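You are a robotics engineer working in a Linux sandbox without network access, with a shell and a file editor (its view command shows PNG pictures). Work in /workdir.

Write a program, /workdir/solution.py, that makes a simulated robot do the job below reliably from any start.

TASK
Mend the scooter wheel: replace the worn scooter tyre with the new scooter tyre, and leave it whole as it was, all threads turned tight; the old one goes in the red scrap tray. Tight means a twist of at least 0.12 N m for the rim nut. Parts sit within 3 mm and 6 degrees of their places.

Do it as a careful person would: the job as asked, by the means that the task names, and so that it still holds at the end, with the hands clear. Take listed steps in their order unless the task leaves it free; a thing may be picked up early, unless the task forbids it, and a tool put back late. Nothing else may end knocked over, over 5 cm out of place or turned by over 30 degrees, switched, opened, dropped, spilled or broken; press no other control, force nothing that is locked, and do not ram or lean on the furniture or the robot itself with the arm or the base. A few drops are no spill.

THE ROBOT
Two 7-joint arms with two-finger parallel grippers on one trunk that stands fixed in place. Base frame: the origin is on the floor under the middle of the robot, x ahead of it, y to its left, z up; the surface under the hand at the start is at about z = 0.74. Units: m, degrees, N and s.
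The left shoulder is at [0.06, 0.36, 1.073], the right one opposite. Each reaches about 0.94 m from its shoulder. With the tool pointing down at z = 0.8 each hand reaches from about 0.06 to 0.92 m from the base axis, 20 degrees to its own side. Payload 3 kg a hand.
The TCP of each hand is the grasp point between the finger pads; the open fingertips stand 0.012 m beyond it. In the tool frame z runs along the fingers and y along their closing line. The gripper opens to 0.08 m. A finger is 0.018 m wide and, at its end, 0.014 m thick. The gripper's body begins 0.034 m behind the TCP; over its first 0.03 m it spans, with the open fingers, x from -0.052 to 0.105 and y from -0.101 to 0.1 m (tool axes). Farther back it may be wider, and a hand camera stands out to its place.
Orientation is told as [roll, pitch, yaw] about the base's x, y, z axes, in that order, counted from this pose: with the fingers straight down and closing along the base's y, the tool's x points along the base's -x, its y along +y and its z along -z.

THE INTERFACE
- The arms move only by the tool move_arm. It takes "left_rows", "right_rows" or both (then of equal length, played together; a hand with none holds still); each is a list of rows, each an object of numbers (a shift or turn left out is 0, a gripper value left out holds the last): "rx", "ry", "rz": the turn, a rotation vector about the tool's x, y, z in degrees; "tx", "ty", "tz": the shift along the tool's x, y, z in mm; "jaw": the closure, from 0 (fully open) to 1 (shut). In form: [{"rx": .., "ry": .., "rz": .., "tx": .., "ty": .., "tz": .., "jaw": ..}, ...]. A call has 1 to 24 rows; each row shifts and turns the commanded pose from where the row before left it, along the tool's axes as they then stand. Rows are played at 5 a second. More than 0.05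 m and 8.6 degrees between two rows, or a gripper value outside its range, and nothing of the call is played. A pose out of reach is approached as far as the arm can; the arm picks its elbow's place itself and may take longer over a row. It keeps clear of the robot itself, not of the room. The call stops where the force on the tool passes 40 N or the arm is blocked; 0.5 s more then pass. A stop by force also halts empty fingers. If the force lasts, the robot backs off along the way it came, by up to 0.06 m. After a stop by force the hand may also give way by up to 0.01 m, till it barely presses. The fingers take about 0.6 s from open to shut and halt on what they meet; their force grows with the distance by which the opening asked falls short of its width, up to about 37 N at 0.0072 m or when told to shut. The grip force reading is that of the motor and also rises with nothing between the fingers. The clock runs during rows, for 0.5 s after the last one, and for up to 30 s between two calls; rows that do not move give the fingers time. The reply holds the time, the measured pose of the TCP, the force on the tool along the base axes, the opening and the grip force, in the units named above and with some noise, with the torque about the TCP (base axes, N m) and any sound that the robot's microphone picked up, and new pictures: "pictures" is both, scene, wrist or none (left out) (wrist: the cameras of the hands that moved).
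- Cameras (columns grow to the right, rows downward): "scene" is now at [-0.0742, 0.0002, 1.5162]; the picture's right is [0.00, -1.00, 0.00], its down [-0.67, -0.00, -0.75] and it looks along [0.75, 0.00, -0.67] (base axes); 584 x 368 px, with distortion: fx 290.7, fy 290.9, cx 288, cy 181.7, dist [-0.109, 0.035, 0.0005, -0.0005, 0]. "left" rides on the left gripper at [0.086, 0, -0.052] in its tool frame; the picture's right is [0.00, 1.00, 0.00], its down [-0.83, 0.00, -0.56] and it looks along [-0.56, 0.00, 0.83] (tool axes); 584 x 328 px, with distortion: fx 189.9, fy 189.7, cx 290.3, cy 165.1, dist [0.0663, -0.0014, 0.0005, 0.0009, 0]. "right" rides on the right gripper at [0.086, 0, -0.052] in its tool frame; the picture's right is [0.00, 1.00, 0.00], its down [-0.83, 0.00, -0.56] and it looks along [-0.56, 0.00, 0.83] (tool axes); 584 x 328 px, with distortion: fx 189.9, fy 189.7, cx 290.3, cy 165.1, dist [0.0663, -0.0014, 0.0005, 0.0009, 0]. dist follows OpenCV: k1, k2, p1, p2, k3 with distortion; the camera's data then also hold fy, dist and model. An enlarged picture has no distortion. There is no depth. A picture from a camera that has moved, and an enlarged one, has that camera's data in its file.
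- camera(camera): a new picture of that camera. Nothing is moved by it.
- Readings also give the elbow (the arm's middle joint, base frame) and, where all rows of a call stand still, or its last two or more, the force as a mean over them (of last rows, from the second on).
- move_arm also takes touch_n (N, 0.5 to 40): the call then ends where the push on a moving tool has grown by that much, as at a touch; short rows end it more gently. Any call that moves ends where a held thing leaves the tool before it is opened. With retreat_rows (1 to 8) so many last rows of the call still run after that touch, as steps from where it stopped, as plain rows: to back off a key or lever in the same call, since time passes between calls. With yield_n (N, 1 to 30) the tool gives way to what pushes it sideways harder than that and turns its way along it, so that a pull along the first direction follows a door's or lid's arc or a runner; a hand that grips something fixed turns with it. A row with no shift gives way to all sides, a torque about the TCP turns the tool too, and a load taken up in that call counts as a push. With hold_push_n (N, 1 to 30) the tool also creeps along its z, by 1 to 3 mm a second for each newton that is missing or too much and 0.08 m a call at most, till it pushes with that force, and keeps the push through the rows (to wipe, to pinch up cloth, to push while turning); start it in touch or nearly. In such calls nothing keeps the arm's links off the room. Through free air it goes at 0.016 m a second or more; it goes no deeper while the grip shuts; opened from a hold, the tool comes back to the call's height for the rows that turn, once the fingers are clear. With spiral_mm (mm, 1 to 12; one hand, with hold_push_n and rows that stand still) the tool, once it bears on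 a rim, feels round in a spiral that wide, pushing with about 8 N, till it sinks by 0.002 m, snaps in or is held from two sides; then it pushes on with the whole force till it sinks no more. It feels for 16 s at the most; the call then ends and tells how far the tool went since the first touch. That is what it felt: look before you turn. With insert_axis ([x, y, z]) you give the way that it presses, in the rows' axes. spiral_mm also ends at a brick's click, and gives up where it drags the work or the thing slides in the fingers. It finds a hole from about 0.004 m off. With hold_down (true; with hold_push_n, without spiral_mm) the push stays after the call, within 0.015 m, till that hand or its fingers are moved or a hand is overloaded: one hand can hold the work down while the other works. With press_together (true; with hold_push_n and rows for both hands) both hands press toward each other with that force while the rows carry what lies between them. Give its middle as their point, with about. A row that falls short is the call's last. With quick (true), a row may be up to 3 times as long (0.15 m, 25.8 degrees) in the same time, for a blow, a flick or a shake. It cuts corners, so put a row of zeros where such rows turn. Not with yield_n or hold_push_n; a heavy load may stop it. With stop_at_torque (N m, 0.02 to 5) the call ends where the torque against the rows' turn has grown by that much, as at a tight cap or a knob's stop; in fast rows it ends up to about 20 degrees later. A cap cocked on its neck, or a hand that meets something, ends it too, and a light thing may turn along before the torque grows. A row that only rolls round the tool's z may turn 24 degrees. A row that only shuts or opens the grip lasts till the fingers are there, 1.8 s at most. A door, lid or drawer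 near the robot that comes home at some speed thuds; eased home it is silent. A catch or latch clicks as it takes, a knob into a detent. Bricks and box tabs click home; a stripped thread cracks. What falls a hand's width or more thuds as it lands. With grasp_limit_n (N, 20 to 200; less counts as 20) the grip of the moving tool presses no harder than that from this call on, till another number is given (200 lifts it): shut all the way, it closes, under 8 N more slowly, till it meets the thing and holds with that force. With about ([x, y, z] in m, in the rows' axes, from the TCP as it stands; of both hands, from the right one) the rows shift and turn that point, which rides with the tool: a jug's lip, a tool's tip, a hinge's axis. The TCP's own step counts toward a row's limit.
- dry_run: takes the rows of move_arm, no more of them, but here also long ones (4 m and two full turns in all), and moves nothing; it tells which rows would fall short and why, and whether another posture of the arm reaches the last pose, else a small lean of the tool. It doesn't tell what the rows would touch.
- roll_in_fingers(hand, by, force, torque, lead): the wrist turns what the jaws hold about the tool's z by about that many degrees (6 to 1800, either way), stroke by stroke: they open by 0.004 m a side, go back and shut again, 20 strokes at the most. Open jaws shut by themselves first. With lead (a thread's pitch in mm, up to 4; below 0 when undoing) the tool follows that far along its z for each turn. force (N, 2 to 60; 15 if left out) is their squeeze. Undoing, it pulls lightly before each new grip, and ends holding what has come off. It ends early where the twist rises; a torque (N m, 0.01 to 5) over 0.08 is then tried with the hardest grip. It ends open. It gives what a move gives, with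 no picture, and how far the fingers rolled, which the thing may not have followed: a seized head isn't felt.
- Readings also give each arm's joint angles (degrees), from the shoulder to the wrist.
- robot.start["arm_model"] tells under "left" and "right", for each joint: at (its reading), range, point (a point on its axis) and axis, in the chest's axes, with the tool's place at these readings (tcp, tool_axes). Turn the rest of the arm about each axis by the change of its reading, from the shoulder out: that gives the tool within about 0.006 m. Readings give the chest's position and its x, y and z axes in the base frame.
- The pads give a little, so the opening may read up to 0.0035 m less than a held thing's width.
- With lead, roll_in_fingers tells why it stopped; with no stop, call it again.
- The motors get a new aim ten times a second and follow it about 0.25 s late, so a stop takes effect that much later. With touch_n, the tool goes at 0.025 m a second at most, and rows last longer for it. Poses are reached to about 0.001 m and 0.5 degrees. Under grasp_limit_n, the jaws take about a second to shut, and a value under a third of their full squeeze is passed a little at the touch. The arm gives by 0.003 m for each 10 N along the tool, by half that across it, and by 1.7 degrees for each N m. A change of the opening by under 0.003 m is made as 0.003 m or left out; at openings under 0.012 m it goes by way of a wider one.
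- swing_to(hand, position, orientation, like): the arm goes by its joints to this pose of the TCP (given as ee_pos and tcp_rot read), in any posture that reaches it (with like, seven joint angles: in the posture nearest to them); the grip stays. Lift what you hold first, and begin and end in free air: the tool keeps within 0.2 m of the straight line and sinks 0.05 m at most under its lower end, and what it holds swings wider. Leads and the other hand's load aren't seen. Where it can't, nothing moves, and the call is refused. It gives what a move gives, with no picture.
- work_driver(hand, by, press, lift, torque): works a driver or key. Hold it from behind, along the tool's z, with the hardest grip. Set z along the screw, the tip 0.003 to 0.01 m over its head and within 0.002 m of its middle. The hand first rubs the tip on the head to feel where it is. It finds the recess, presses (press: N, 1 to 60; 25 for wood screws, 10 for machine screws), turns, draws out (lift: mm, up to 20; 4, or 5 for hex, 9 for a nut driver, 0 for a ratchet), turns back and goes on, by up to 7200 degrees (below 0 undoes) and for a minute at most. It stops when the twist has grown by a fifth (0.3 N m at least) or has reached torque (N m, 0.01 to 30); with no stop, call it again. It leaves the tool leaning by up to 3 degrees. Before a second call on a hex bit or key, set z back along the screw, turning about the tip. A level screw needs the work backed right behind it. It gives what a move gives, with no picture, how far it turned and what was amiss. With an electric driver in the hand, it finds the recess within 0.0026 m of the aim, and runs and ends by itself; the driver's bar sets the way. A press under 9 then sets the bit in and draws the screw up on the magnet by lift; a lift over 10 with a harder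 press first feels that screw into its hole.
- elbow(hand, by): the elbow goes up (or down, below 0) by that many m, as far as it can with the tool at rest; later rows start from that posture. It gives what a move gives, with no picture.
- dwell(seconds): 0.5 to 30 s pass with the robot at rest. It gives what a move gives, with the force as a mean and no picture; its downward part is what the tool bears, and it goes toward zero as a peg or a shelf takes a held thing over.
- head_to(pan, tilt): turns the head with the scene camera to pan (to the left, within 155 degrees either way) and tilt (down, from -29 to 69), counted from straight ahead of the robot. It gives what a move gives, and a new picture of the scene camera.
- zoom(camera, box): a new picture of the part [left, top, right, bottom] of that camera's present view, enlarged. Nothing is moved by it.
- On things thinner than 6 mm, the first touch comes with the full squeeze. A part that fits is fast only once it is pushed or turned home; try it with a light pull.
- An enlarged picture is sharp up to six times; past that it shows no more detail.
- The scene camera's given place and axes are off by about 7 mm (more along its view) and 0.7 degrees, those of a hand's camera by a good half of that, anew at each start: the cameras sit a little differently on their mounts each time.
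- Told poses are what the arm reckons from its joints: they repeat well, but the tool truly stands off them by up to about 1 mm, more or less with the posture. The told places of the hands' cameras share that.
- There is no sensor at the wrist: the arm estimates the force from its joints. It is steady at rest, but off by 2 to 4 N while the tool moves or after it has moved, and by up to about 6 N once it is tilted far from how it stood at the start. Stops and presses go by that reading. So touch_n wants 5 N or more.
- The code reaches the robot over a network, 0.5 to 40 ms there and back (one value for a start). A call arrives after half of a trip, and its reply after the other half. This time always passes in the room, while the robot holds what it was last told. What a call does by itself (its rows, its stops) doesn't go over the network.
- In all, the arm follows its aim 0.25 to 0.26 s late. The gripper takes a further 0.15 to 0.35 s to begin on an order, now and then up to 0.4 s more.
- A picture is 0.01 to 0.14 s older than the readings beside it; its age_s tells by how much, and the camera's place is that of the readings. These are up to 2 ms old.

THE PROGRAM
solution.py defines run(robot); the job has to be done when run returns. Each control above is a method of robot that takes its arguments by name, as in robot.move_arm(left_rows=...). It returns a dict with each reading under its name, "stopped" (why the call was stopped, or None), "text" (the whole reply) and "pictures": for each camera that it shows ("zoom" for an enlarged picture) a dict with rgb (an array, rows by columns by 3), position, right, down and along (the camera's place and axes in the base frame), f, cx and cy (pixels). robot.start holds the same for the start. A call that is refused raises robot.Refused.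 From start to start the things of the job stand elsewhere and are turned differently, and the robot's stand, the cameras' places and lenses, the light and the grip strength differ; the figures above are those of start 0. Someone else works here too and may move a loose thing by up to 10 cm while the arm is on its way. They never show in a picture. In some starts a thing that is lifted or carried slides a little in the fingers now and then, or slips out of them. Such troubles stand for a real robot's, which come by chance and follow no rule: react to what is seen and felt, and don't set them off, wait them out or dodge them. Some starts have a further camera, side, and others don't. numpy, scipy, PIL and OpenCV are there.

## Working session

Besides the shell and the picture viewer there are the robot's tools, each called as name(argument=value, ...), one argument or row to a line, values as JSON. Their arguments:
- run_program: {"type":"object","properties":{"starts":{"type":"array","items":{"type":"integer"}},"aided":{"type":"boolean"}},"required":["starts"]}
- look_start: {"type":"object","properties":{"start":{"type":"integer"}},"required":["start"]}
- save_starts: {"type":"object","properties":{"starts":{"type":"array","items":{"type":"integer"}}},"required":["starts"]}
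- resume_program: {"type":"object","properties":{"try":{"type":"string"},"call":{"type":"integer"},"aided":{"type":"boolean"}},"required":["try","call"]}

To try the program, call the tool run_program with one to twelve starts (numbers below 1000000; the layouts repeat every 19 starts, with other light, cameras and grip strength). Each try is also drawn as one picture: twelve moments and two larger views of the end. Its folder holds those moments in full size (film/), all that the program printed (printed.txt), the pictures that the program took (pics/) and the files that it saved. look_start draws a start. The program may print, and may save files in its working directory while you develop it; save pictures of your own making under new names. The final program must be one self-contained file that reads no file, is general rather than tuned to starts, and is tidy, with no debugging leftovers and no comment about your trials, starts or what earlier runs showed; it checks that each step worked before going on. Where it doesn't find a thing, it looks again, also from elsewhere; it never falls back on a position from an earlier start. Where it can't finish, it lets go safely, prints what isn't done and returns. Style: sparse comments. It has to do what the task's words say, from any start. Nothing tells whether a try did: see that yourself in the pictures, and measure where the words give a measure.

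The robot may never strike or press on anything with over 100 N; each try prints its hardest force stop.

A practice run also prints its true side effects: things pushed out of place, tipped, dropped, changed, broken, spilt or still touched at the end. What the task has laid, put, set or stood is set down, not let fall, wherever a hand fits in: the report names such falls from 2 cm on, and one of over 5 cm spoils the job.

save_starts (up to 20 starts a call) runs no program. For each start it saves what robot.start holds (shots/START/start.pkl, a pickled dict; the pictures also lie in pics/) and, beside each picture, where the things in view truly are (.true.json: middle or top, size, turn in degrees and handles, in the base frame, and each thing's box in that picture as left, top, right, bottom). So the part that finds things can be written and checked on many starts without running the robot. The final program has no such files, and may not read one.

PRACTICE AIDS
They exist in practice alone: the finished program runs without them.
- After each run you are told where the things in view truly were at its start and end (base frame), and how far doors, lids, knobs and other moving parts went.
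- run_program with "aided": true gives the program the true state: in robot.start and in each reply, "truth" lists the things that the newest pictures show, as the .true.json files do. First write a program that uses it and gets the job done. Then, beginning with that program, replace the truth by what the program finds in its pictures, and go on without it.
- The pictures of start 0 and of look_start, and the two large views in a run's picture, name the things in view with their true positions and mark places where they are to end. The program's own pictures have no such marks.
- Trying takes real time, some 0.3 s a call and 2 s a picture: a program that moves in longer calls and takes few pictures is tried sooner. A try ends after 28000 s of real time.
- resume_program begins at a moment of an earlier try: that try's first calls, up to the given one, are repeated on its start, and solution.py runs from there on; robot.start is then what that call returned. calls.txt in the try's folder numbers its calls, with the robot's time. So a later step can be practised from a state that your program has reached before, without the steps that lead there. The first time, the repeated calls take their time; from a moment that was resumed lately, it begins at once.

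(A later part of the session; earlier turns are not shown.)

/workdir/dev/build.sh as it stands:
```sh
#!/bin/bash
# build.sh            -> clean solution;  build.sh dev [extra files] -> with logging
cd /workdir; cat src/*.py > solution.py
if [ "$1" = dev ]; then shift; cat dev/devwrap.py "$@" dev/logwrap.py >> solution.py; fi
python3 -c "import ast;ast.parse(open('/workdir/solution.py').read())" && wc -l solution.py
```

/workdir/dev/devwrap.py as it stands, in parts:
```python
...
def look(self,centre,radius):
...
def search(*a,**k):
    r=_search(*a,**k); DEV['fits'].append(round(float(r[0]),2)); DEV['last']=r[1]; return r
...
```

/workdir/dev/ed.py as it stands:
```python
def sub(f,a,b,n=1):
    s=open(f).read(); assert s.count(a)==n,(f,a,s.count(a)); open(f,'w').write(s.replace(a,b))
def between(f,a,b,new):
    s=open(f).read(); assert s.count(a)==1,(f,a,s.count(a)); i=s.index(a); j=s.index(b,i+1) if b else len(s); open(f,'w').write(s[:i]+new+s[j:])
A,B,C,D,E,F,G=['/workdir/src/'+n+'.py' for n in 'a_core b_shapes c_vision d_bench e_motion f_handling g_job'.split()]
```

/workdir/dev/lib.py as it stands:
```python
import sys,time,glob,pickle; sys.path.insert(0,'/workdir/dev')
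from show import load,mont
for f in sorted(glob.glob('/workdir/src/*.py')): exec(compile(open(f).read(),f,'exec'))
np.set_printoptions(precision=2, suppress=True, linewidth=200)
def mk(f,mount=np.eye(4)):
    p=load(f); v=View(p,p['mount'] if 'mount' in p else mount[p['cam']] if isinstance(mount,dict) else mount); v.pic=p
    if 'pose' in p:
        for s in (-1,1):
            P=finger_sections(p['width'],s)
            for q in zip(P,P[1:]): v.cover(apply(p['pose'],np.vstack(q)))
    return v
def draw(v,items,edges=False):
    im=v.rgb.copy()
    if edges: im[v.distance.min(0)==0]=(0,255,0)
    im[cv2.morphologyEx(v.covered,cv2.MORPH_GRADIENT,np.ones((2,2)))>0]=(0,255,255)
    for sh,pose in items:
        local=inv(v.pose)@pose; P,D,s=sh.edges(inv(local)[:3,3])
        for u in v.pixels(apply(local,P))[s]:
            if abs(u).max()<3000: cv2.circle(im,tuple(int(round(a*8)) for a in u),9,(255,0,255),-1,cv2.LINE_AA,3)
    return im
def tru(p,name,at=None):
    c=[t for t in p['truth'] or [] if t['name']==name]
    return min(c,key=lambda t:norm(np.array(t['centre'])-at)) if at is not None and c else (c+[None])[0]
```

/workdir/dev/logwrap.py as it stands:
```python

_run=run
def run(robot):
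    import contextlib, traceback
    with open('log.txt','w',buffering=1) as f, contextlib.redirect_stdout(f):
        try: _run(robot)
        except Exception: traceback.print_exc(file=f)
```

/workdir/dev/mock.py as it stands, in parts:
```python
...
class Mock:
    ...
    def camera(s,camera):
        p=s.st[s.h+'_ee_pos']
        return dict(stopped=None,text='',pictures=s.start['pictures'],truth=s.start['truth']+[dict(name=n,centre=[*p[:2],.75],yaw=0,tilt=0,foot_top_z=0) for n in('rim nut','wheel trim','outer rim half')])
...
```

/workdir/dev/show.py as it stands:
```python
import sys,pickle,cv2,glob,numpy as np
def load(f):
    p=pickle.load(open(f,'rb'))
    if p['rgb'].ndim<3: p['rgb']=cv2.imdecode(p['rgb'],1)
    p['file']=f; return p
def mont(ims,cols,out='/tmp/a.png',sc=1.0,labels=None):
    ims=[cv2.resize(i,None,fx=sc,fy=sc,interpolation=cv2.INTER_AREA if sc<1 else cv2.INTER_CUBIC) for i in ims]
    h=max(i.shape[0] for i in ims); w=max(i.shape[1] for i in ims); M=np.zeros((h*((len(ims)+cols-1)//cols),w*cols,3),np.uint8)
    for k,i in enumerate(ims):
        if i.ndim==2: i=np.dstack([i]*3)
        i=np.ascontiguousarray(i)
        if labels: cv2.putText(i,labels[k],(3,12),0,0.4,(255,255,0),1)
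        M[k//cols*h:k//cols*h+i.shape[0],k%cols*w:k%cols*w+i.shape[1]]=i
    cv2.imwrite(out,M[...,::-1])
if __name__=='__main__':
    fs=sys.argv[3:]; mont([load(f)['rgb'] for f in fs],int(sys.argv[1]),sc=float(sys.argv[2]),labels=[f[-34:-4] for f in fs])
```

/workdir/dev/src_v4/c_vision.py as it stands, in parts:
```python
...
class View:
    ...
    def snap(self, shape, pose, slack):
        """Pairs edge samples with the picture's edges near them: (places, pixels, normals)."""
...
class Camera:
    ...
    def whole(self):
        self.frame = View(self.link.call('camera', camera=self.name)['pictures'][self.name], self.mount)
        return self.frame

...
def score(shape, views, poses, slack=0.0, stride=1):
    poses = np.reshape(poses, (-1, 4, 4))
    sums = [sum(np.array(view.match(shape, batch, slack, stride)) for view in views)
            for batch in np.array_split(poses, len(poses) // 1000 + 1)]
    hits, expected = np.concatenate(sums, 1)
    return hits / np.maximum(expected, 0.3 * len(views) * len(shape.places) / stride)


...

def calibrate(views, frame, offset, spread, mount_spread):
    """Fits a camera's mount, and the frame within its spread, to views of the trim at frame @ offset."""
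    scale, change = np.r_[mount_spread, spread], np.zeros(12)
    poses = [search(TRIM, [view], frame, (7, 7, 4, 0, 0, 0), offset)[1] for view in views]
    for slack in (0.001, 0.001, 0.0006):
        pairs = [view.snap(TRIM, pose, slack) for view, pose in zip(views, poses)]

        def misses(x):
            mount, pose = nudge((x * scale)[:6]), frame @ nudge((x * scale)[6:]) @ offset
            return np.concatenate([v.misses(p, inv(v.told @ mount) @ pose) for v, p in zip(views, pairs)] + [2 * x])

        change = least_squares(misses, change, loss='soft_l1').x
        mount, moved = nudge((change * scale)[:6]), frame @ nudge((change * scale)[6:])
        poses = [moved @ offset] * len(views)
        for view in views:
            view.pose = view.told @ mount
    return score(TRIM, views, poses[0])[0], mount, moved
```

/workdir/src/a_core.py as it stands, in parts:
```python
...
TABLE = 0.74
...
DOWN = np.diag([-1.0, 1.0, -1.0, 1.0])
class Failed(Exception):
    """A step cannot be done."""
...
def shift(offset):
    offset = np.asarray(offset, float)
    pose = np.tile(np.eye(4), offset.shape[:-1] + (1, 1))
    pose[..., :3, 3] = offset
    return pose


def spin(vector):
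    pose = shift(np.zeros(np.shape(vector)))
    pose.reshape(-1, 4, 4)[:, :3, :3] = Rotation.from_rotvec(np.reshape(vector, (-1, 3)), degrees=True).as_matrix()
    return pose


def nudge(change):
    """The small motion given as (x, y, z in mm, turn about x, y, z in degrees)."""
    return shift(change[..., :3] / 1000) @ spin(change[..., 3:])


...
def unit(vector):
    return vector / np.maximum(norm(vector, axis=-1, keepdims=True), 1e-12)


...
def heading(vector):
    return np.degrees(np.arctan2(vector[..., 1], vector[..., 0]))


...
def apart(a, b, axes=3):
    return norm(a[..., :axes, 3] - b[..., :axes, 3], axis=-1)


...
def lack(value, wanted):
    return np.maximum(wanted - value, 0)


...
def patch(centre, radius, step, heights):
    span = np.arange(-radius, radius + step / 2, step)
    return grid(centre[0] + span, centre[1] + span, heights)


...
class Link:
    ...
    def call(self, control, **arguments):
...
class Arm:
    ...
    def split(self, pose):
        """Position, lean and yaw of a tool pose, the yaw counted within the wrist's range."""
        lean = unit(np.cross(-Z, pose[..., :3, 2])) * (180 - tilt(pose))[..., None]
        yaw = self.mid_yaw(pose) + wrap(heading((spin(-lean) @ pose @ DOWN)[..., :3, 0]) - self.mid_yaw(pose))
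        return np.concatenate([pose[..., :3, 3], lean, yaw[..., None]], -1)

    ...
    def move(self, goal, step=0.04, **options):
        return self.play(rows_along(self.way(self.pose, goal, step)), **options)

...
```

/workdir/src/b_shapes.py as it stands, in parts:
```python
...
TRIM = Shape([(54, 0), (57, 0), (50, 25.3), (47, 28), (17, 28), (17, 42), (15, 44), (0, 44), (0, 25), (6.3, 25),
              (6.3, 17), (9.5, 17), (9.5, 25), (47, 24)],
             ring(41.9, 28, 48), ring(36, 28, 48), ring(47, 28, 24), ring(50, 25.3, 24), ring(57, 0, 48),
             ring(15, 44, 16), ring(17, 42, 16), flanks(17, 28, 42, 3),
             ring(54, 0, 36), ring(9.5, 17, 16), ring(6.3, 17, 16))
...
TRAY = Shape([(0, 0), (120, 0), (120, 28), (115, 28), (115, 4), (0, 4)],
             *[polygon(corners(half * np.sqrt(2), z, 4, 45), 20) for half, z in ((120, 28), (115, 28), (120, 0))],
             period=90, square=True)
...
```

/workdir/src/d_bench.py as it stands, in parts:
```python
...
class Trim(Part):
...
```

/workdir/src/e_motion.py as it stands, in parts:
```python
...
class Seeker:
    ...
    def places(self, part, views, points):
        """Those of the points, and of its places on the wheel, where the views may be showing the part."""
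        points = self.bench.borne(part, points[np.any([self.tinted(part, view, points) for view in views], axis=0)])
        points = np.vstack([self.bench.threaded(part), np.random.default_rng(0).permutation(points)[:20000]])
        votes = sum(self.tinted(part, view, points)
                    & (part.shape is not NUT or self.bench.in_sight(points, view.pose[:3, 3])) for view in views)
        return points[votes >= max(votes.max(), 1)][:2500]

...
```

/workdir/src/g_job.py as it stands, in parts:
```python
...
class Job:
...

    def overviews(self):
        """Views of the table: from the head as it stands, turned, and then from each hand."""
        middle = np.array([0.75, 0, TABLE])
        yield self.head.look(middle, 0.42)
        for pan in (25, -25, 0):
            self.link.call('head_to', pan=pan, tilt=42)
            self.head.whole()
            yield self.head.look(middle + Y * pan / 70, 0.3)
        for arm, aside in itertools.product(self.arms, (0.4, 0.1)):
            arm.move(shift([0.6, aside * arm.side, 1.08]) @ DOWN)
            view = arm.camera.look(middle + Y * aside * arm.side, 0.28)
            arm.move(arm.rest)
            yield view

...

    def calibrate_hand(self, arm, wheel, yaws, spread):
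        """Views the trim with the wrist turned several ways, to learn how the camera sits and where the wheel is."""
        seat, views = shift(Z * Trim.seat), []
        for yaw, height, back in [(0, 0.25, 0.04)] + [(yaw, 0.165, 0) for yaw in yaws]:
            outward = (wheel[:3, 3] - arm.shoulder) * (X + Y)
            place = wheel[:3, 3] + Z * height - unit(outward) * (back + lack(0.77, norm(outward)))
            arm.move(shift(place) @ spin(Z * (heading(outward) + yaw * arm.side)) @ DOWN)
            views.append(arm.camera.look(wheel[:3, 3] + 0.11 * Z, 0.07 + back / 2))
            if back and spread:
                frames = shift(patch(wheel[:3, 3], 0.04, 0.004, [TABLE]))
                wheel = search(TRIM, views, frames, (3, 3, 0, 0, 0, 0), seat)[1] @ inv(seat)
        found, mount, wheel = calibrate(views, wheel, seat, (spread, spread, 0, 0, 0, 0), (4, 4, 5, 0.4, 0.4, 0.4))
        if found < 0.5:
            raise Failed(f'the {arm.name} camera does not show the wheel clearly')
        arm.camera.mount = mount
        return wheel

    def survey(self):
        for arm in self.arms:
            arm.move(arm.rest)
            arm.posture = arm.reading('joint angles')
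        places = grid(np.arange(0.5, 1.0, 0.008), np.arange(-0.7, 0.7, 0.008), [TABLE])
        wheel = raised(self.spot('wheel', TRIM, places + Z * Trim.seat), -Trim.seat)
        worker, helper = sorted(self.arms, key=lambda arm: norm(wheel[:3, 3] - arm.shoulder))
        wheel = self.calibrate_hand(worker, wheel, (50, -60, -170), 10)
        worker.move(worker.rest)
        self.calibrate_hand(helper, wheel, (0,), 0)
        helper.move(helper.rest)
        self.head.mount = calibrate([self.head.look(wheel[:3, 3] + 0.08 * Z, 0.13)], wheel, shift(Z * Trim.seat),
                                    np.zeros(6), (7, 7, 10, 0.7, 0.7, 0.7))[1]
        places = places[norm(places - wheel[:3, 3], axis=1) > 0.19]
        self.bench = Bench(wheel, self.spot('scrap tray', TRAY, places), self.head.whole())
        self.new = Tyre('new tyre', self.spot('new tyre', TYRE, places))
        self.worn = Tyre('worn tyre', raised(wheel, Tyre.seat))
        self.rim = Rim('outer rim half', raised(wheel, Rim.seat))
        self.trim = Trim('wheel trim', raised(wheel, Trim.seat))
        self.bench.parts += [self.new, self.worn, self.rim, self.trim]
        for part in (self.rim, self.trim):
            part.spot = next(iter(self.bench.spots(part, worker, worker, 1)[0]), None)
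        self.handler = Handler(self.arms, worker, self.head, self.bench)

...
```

```bash
cd /workdir && head -6 runs/034_start531/log.txt | cut -c1-200; cat > /tmp/t.py <<'EOF'
exec(open('/workdir/dev/lib.py').read())
d='runs/034_start531/'; v=mk(d+'008_survey.pkl'); st=load(d+'011_confirm.pkl')['state']; wheel=st['wheel']; seat=shift(Z*Trim.seat)
a=draw(v,[(TRIM,wheel@seat)]); print(search(TRIM,[v],wheel,(7,7,4,0,0,0),seat))
found,mount,_=calibrate([v],wheel,seat,np.zeros(6),(7,7,10,0.7,0.7,0.7)); print(found,mount[:3,3]*1000,Rotation.from_matrix(mount[:3,:3]).as_rotvec(degrees=True))
b=draw(v,[(TRIM,wheel@seat)]); cv2.imwrite('/tmp/a.png',np.hstack([a,b])[...,::-1])
EOF
python3 /tmp/t.py
```

```text
    [5] spot wheel [0.74] [0.7883 0.0316 0.83  ] 
    [19] calibrate_hand [0.78, 0.79, 0.81, 0.81, 0.83] [0.7397 0.0295 0.74  ] 
    [32] calibrate_hand [0.78, 0.84] [0.7397 0.0295 0.74  ] 
    [37] spot scrap tray [0.65] [ 0.8604 -0.3132  0.74  ] cpu 3
    [37] map_table [-0.11 -0.64  0.  ] [0.59 0.65 0.  ] 
    [37] spot new tyre [0.66] [0.8205 0.3387 0.74  ] 
(np.float64(0.22631624762565136), array([[1.  , 0.  , 0.  , 0.72],
       [0.  , 1.  , 0.  , 0.03],
       [0.  , 0.  , 1.  , 0.83],
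       [0.  , 0.  , 0.  , 1.  ]]))
0.21612721865317314 [-0.32 -3.64  9.75] [ 0.38  0.11 -0.26]
```

View /tmp/a.png

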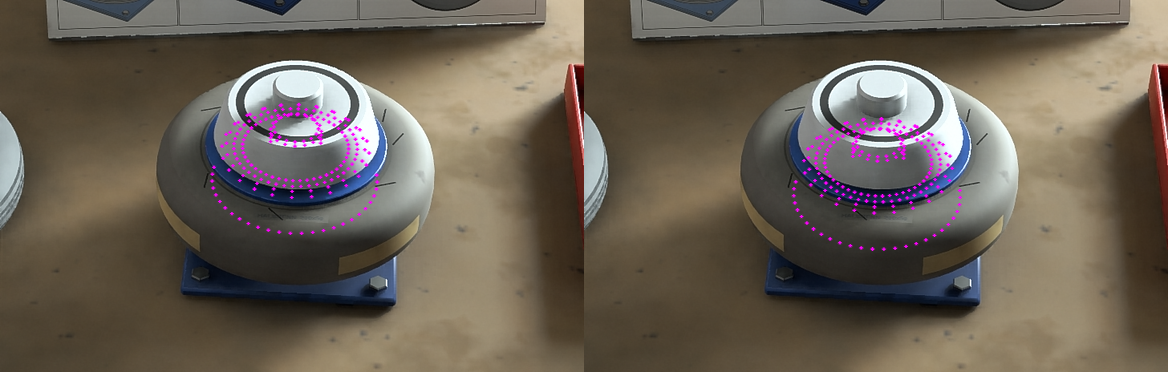

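```bash
cd /workdir && cat > /tmp/t.py <<'EOF'
exec(open('/workdir/dev/lib.py').read())
import re
np.set_printoptions(precision=1)
R={}; S=[]; M=[]
for f in sorted(glob.glob('runs/0[123]*/log.txt')):
    s=open(f).read(3000); a=re.search(r'spot wheel \[(.*?)\] \[(.*?)\]',s); b=re.findall(r'calibrate_hand \[(.*?)\] \[(.*?)\]',s)
    t=re.search(r'spot scrap tray \[(.*?)\] \[(.*?)\]',s); y=re.search(r'spot new tyre \[(.*?)\] \[(.*?)\]',s)
    n=f.split('start')[1][:-8]
    if a and len(b)==2 and t and y and n not in R:
        w=np.array(b[0][1].split(),float); R[n]=np.r_[1000*(np.array(a[2].split(),float)-w)[:2],1000*(np.array(t[2].split(),float)-w-[0.06,-0.33,0])[:2]]
        S.append([float(x.split(',')[-1]) for x in (a[1],b[0][0].split(',')[0],b[0][0],b[1][0],t[1],y[1])])
        g=glob.glob(f[:-7]+'011_*.pkl'); p=load(g[0]) if g else {}
        if 'state' in p: M.append([np.r_[1000*m[:3,3],Rotation.from_matrix(m[:3,:3]).as_rotvec(degrees=True)] for m in p['state']['mounts']])
E=np.array(list(R.values())); print(len(E),'mean',E.mean(0),'sd',E.std(0))
for n in sorted(R,key=lambda n:-norm(R[n][:2]))[:10]: print(n,R[n])
print('tray worst',[(n,R[n][2:]) for n in sorted(R,key=lambda n:-norm(R[n][2:]))[:6]])
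np.set_printoptions(precision=2); print('scores wheel, first look, worker, helper, tray, tyre\n',np.sort(S,0)[:4]); M=np.array(M); print(M.std(0),'\n',abs(M).max(0))
EOF
python3 /tmp/t.py
```

```text
142 mean [1.8 0.4 0.2 0.5] sd [13.4  8.8  5.4  1.3]
531 [ 48.6   2.1  60.7 -12.7]
527 [33.5  6.7 -2.3  0.7]
131 [33.9 -3.7  0.5  0.2]
532 [18.9 27.  -2.1  0.4]
107 [25.1 19.1  1.2  0. ]
549 [-24.6  19.5   0.5   1.4]
40 [29.6  9.5  1.8  1.1]
60 [28.4 -5.6 -1.9  0.4]
305 [-25.3  -1.2  -0.1   0.5]
59 [24.7 -4.8  0.1  0.6]
tray worst [('531', array([ 60.7, -12.7])), ('62', array([-5.1,  0.1])), ('39', array([-4.9, -1.1])), ('409', array([-4.3,  0.9])), ('211', array([-3.5,  1.5])), ('529', array([3.6, 0.1]))]
scores wheel, first look, worker, helper, tray, tyre
 [[0.72 0.33 0.78 0.67 0.65 0.64]
 [0.72 0.35 0.79 0.69 0.7  0.65]
 [0.73 0.35 0.79 0.73 0.7  0.65]
 [0.73 0.36 0.79 0.74 0.71 0.66]]
[[2.38 2.61 4.49 0.35 0.32 0.33]
 [2.56 2.54 4.94 0.36 0.35 0.24]
 [1.98 2.39 7.69 0.36 0.39 0.28]] 
 [[ 7.58  7.28 11.96  1.46  0.92  1.54]
 [ 6.63  6.34 12.16  1.76  1.26  0.72]
 [ 5.62  8.46 26.78  0.97  1.19  0.78]]
```

```bash
cd /workdir && cat > /tmp/e.py <<'EOF'
exec(open('/workdir/dev/ed.py').read())
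between(C,"def calibrate(views",None,'''def sight_trim(view, wheel):
    """Where a view shows the trim of a wheel whose place is roughly known."""
    frames = shift(patch(wheel[:3, 3], 0.08, 0.005, [TABLE + Trim.seat]))
    return search(TRIM, [view], frames, (4, 4, 4, 0, 0, 0))[1]


def calibrate(views, wheel, spread, mount_spread):
    """Fits a camera's mount, and the wheel's place within its spread, to views of the trim."""
    scale, change, seat = np.r_[mount_spread, spread, spread, 0, 0, 0, 0], np.zeros(12), shift(Z * Trim.seat)
    poses = [sight_trim(view, wheel) for view in views]
    for slack in (0.001, 0.001, 0.0006):
        pairs = [view.snap(TRIM, pose, slack) for view, pose in zip(views, poses)]

        def misses(x):
            mount, pose = nudge((x * scale)[:6]), wheel @ nudge((x * scale)[6:]) @ seat
            return np.concatenate([v.misses(p, inv(v.told @ mount) @ pose) for v, p in zip(views, pairs)] + [2 * x])

        change = least_squares(misses, change, loss='soft_l1').x
        mount, moved = nudge((change * scale)[:6]), wheel @ nudge((change * scale)[6:])
        poses = [moved @ seat] * len(views)
        for view in views:
            view.pose = view.told @ mount
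    return score(TRIM, views, poses[0])[0], mount, moved
''')
between(G,"    def calibrate_hand(","    def survey(",'''    def calibrate_hand(self, arm, wheel, yaws, spread):
        """Views the trim with the wrist turned several ways, to learn how the camera sits and where the wheel is."""
        for first in (0, -45, -90):
            views = []
            for yaw, height, back in [(first, 0.25, 0.04)] + [(yaw, 0.165, 0) for yaw in yaws]:
                outward = (wheel[:3, 3] - arm.shoulder) * (X + Y)
                place = wheel[:3, 3] + Z * height - unit(outward) * (back + lack(0.77, norm(outward)))
                arm.move(shift(place) @ spin(Z * (heading(outward) + yaw * arm.side)) @ DOWN)
                views.append(arm.camera.look(wheel[:3, 3] + 0.11 * Z, 0.07 + back))
                if back and spread:
                    wheel = shift([*sight_trim(views[0], wheel)[:2, 3], TABLE])
            found, mount, wheel = calibrate(views, wheel, spread, (4, 4, 5, 0.4, 0.4, 0.4))
            if found > 0.5:
                arm.camera.mount = mount
                return wheel
        raise Failed(f'the {arm.name} camera does not show the wheel clearly')

    def calibrate_head(self, wheel):
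        for pan in (0, 15, -15):
            if pan:
                self.turn_head(pan)
            view = self.head.look(wheel[:3, 3] + 0.1 * Z, 0.13)
            found, mount, _ = calibrate([view], wheel, 0, (7, 7, 10, 0.7, 0.7, 0.7))
            if found > 0.5:
                self.head.mount = mount
                return
        raise Failed('the head camera does not show the wheel clearly')

''')
between(G,"        self.head.mount = calibrate(","        places = places[norm","        self.calibrate_head(wheel)\n")
sub(G,"""            self.link.call('head_to', pan=pan, tilt=42)
            self.head.whole()
""","""            self.turn_head(pan)
""")
sub(G,"    def overviews(self):","""    def turn_head(self, pan):
        self.link.call('head_to', pan=pan, tilt=42)
        self.head.whole()

    def overviews(self):""")
EOF
python3 /tmp/e.py; awk 'length>120{print FILENAME": "FNR}' src/*.py
cat > dev/recal.py <<'EOF'
exec(open('/workdir/dev/lib.py').read())
import re,os
np.set_printoptions(precision=1); seen={}
for f in sorted(glob.glob('runs/0[23]*/008_survey.pkl')): seen[f.split('start')[1].split('/')[0]]=f[:-14]
for n,d in list(seen.items())[int(sys.argv[1])::2]:
    s=open(d+'log.txt').read(3000); w0=shift([*np.array(re.search(r'spot wheel \[.*?\] \[(.*?)\]',s)[1].split(),float)[:2],TABLE])
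    V=[mk(glob.glob(d+'%03d_*'%k)[0]) for k in range(2,10)]
    w=shift([*sight_trim(V[0],w0)[:2,3],TABLE]); a,m,w=calibrate(V[:4],w,10,(4,4,5,.4,.4,.4)); b,m2,_=calibrate(V[4:6],w,0,(4,4,5,.4,.4,.4)); c,mh,_=calibrate(V[6:7],w,0,(7,7,10,.7,.7,.7))
    true=np.round(w[:3,3],2); tray=shift(true+[0.06,-0.33,0]); V[7].pose=V[7].told@mh; t=search(TRAY,[V[7]],shift(patch(tray[:3,3],0.08,0.008,[TABLE])),(5,5,0,0,0,3))
    print(n,'%.2f %.2f %.2f %.1f %.1f'%(a,b,c,1000*norm(w[:3,3]-true),1000*apart(t[1],tray)),flush=True)
EOF
export OMP_NUM_THREADS=1 OPENBLAS_NUM_THREADS=1; python3 dev/recal.py 0 > /tmp/r0.txt & python3 dev/recal.py 1 > /tmp/r1.txt; wait; cat /tmp/r0.txt /tmp/r1.txt > /tmp/r.txt; grep '^531' /tmp/r.txt; python3 -c "
import numpy as np; a=np.loadtxt('/tmp/r.txt'); print(len(a),'lowest scores',a[:,1:4].min(0),'worst wheel, tray error mm',a[:,4:].max(0))"
```

```text
531 0.80 0.81 0.85 0.6 1.8
108 lowest scores [0.68 0.66 0.79] worst wheel, tray error mm [1.4 4.7]
```

```bash
cd /workdir && python3 dev/mock2.py 0 | tail -3; awk 'length>120' src/*.py; dev/build.sh; wc -l solution.py; rm -rf dev/src_v5; cp -r src dev/src_v5; python3 -c "import ast;ast.parse(open('solution.py').read())"
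```

```text
press on the wheel trim 912
see that the worn tyre still lies in the tray 916
[-0.17 -0.61  0.  ] [0.47 0.6  0.  ]
1611 solution.py
1611 solution.py
```

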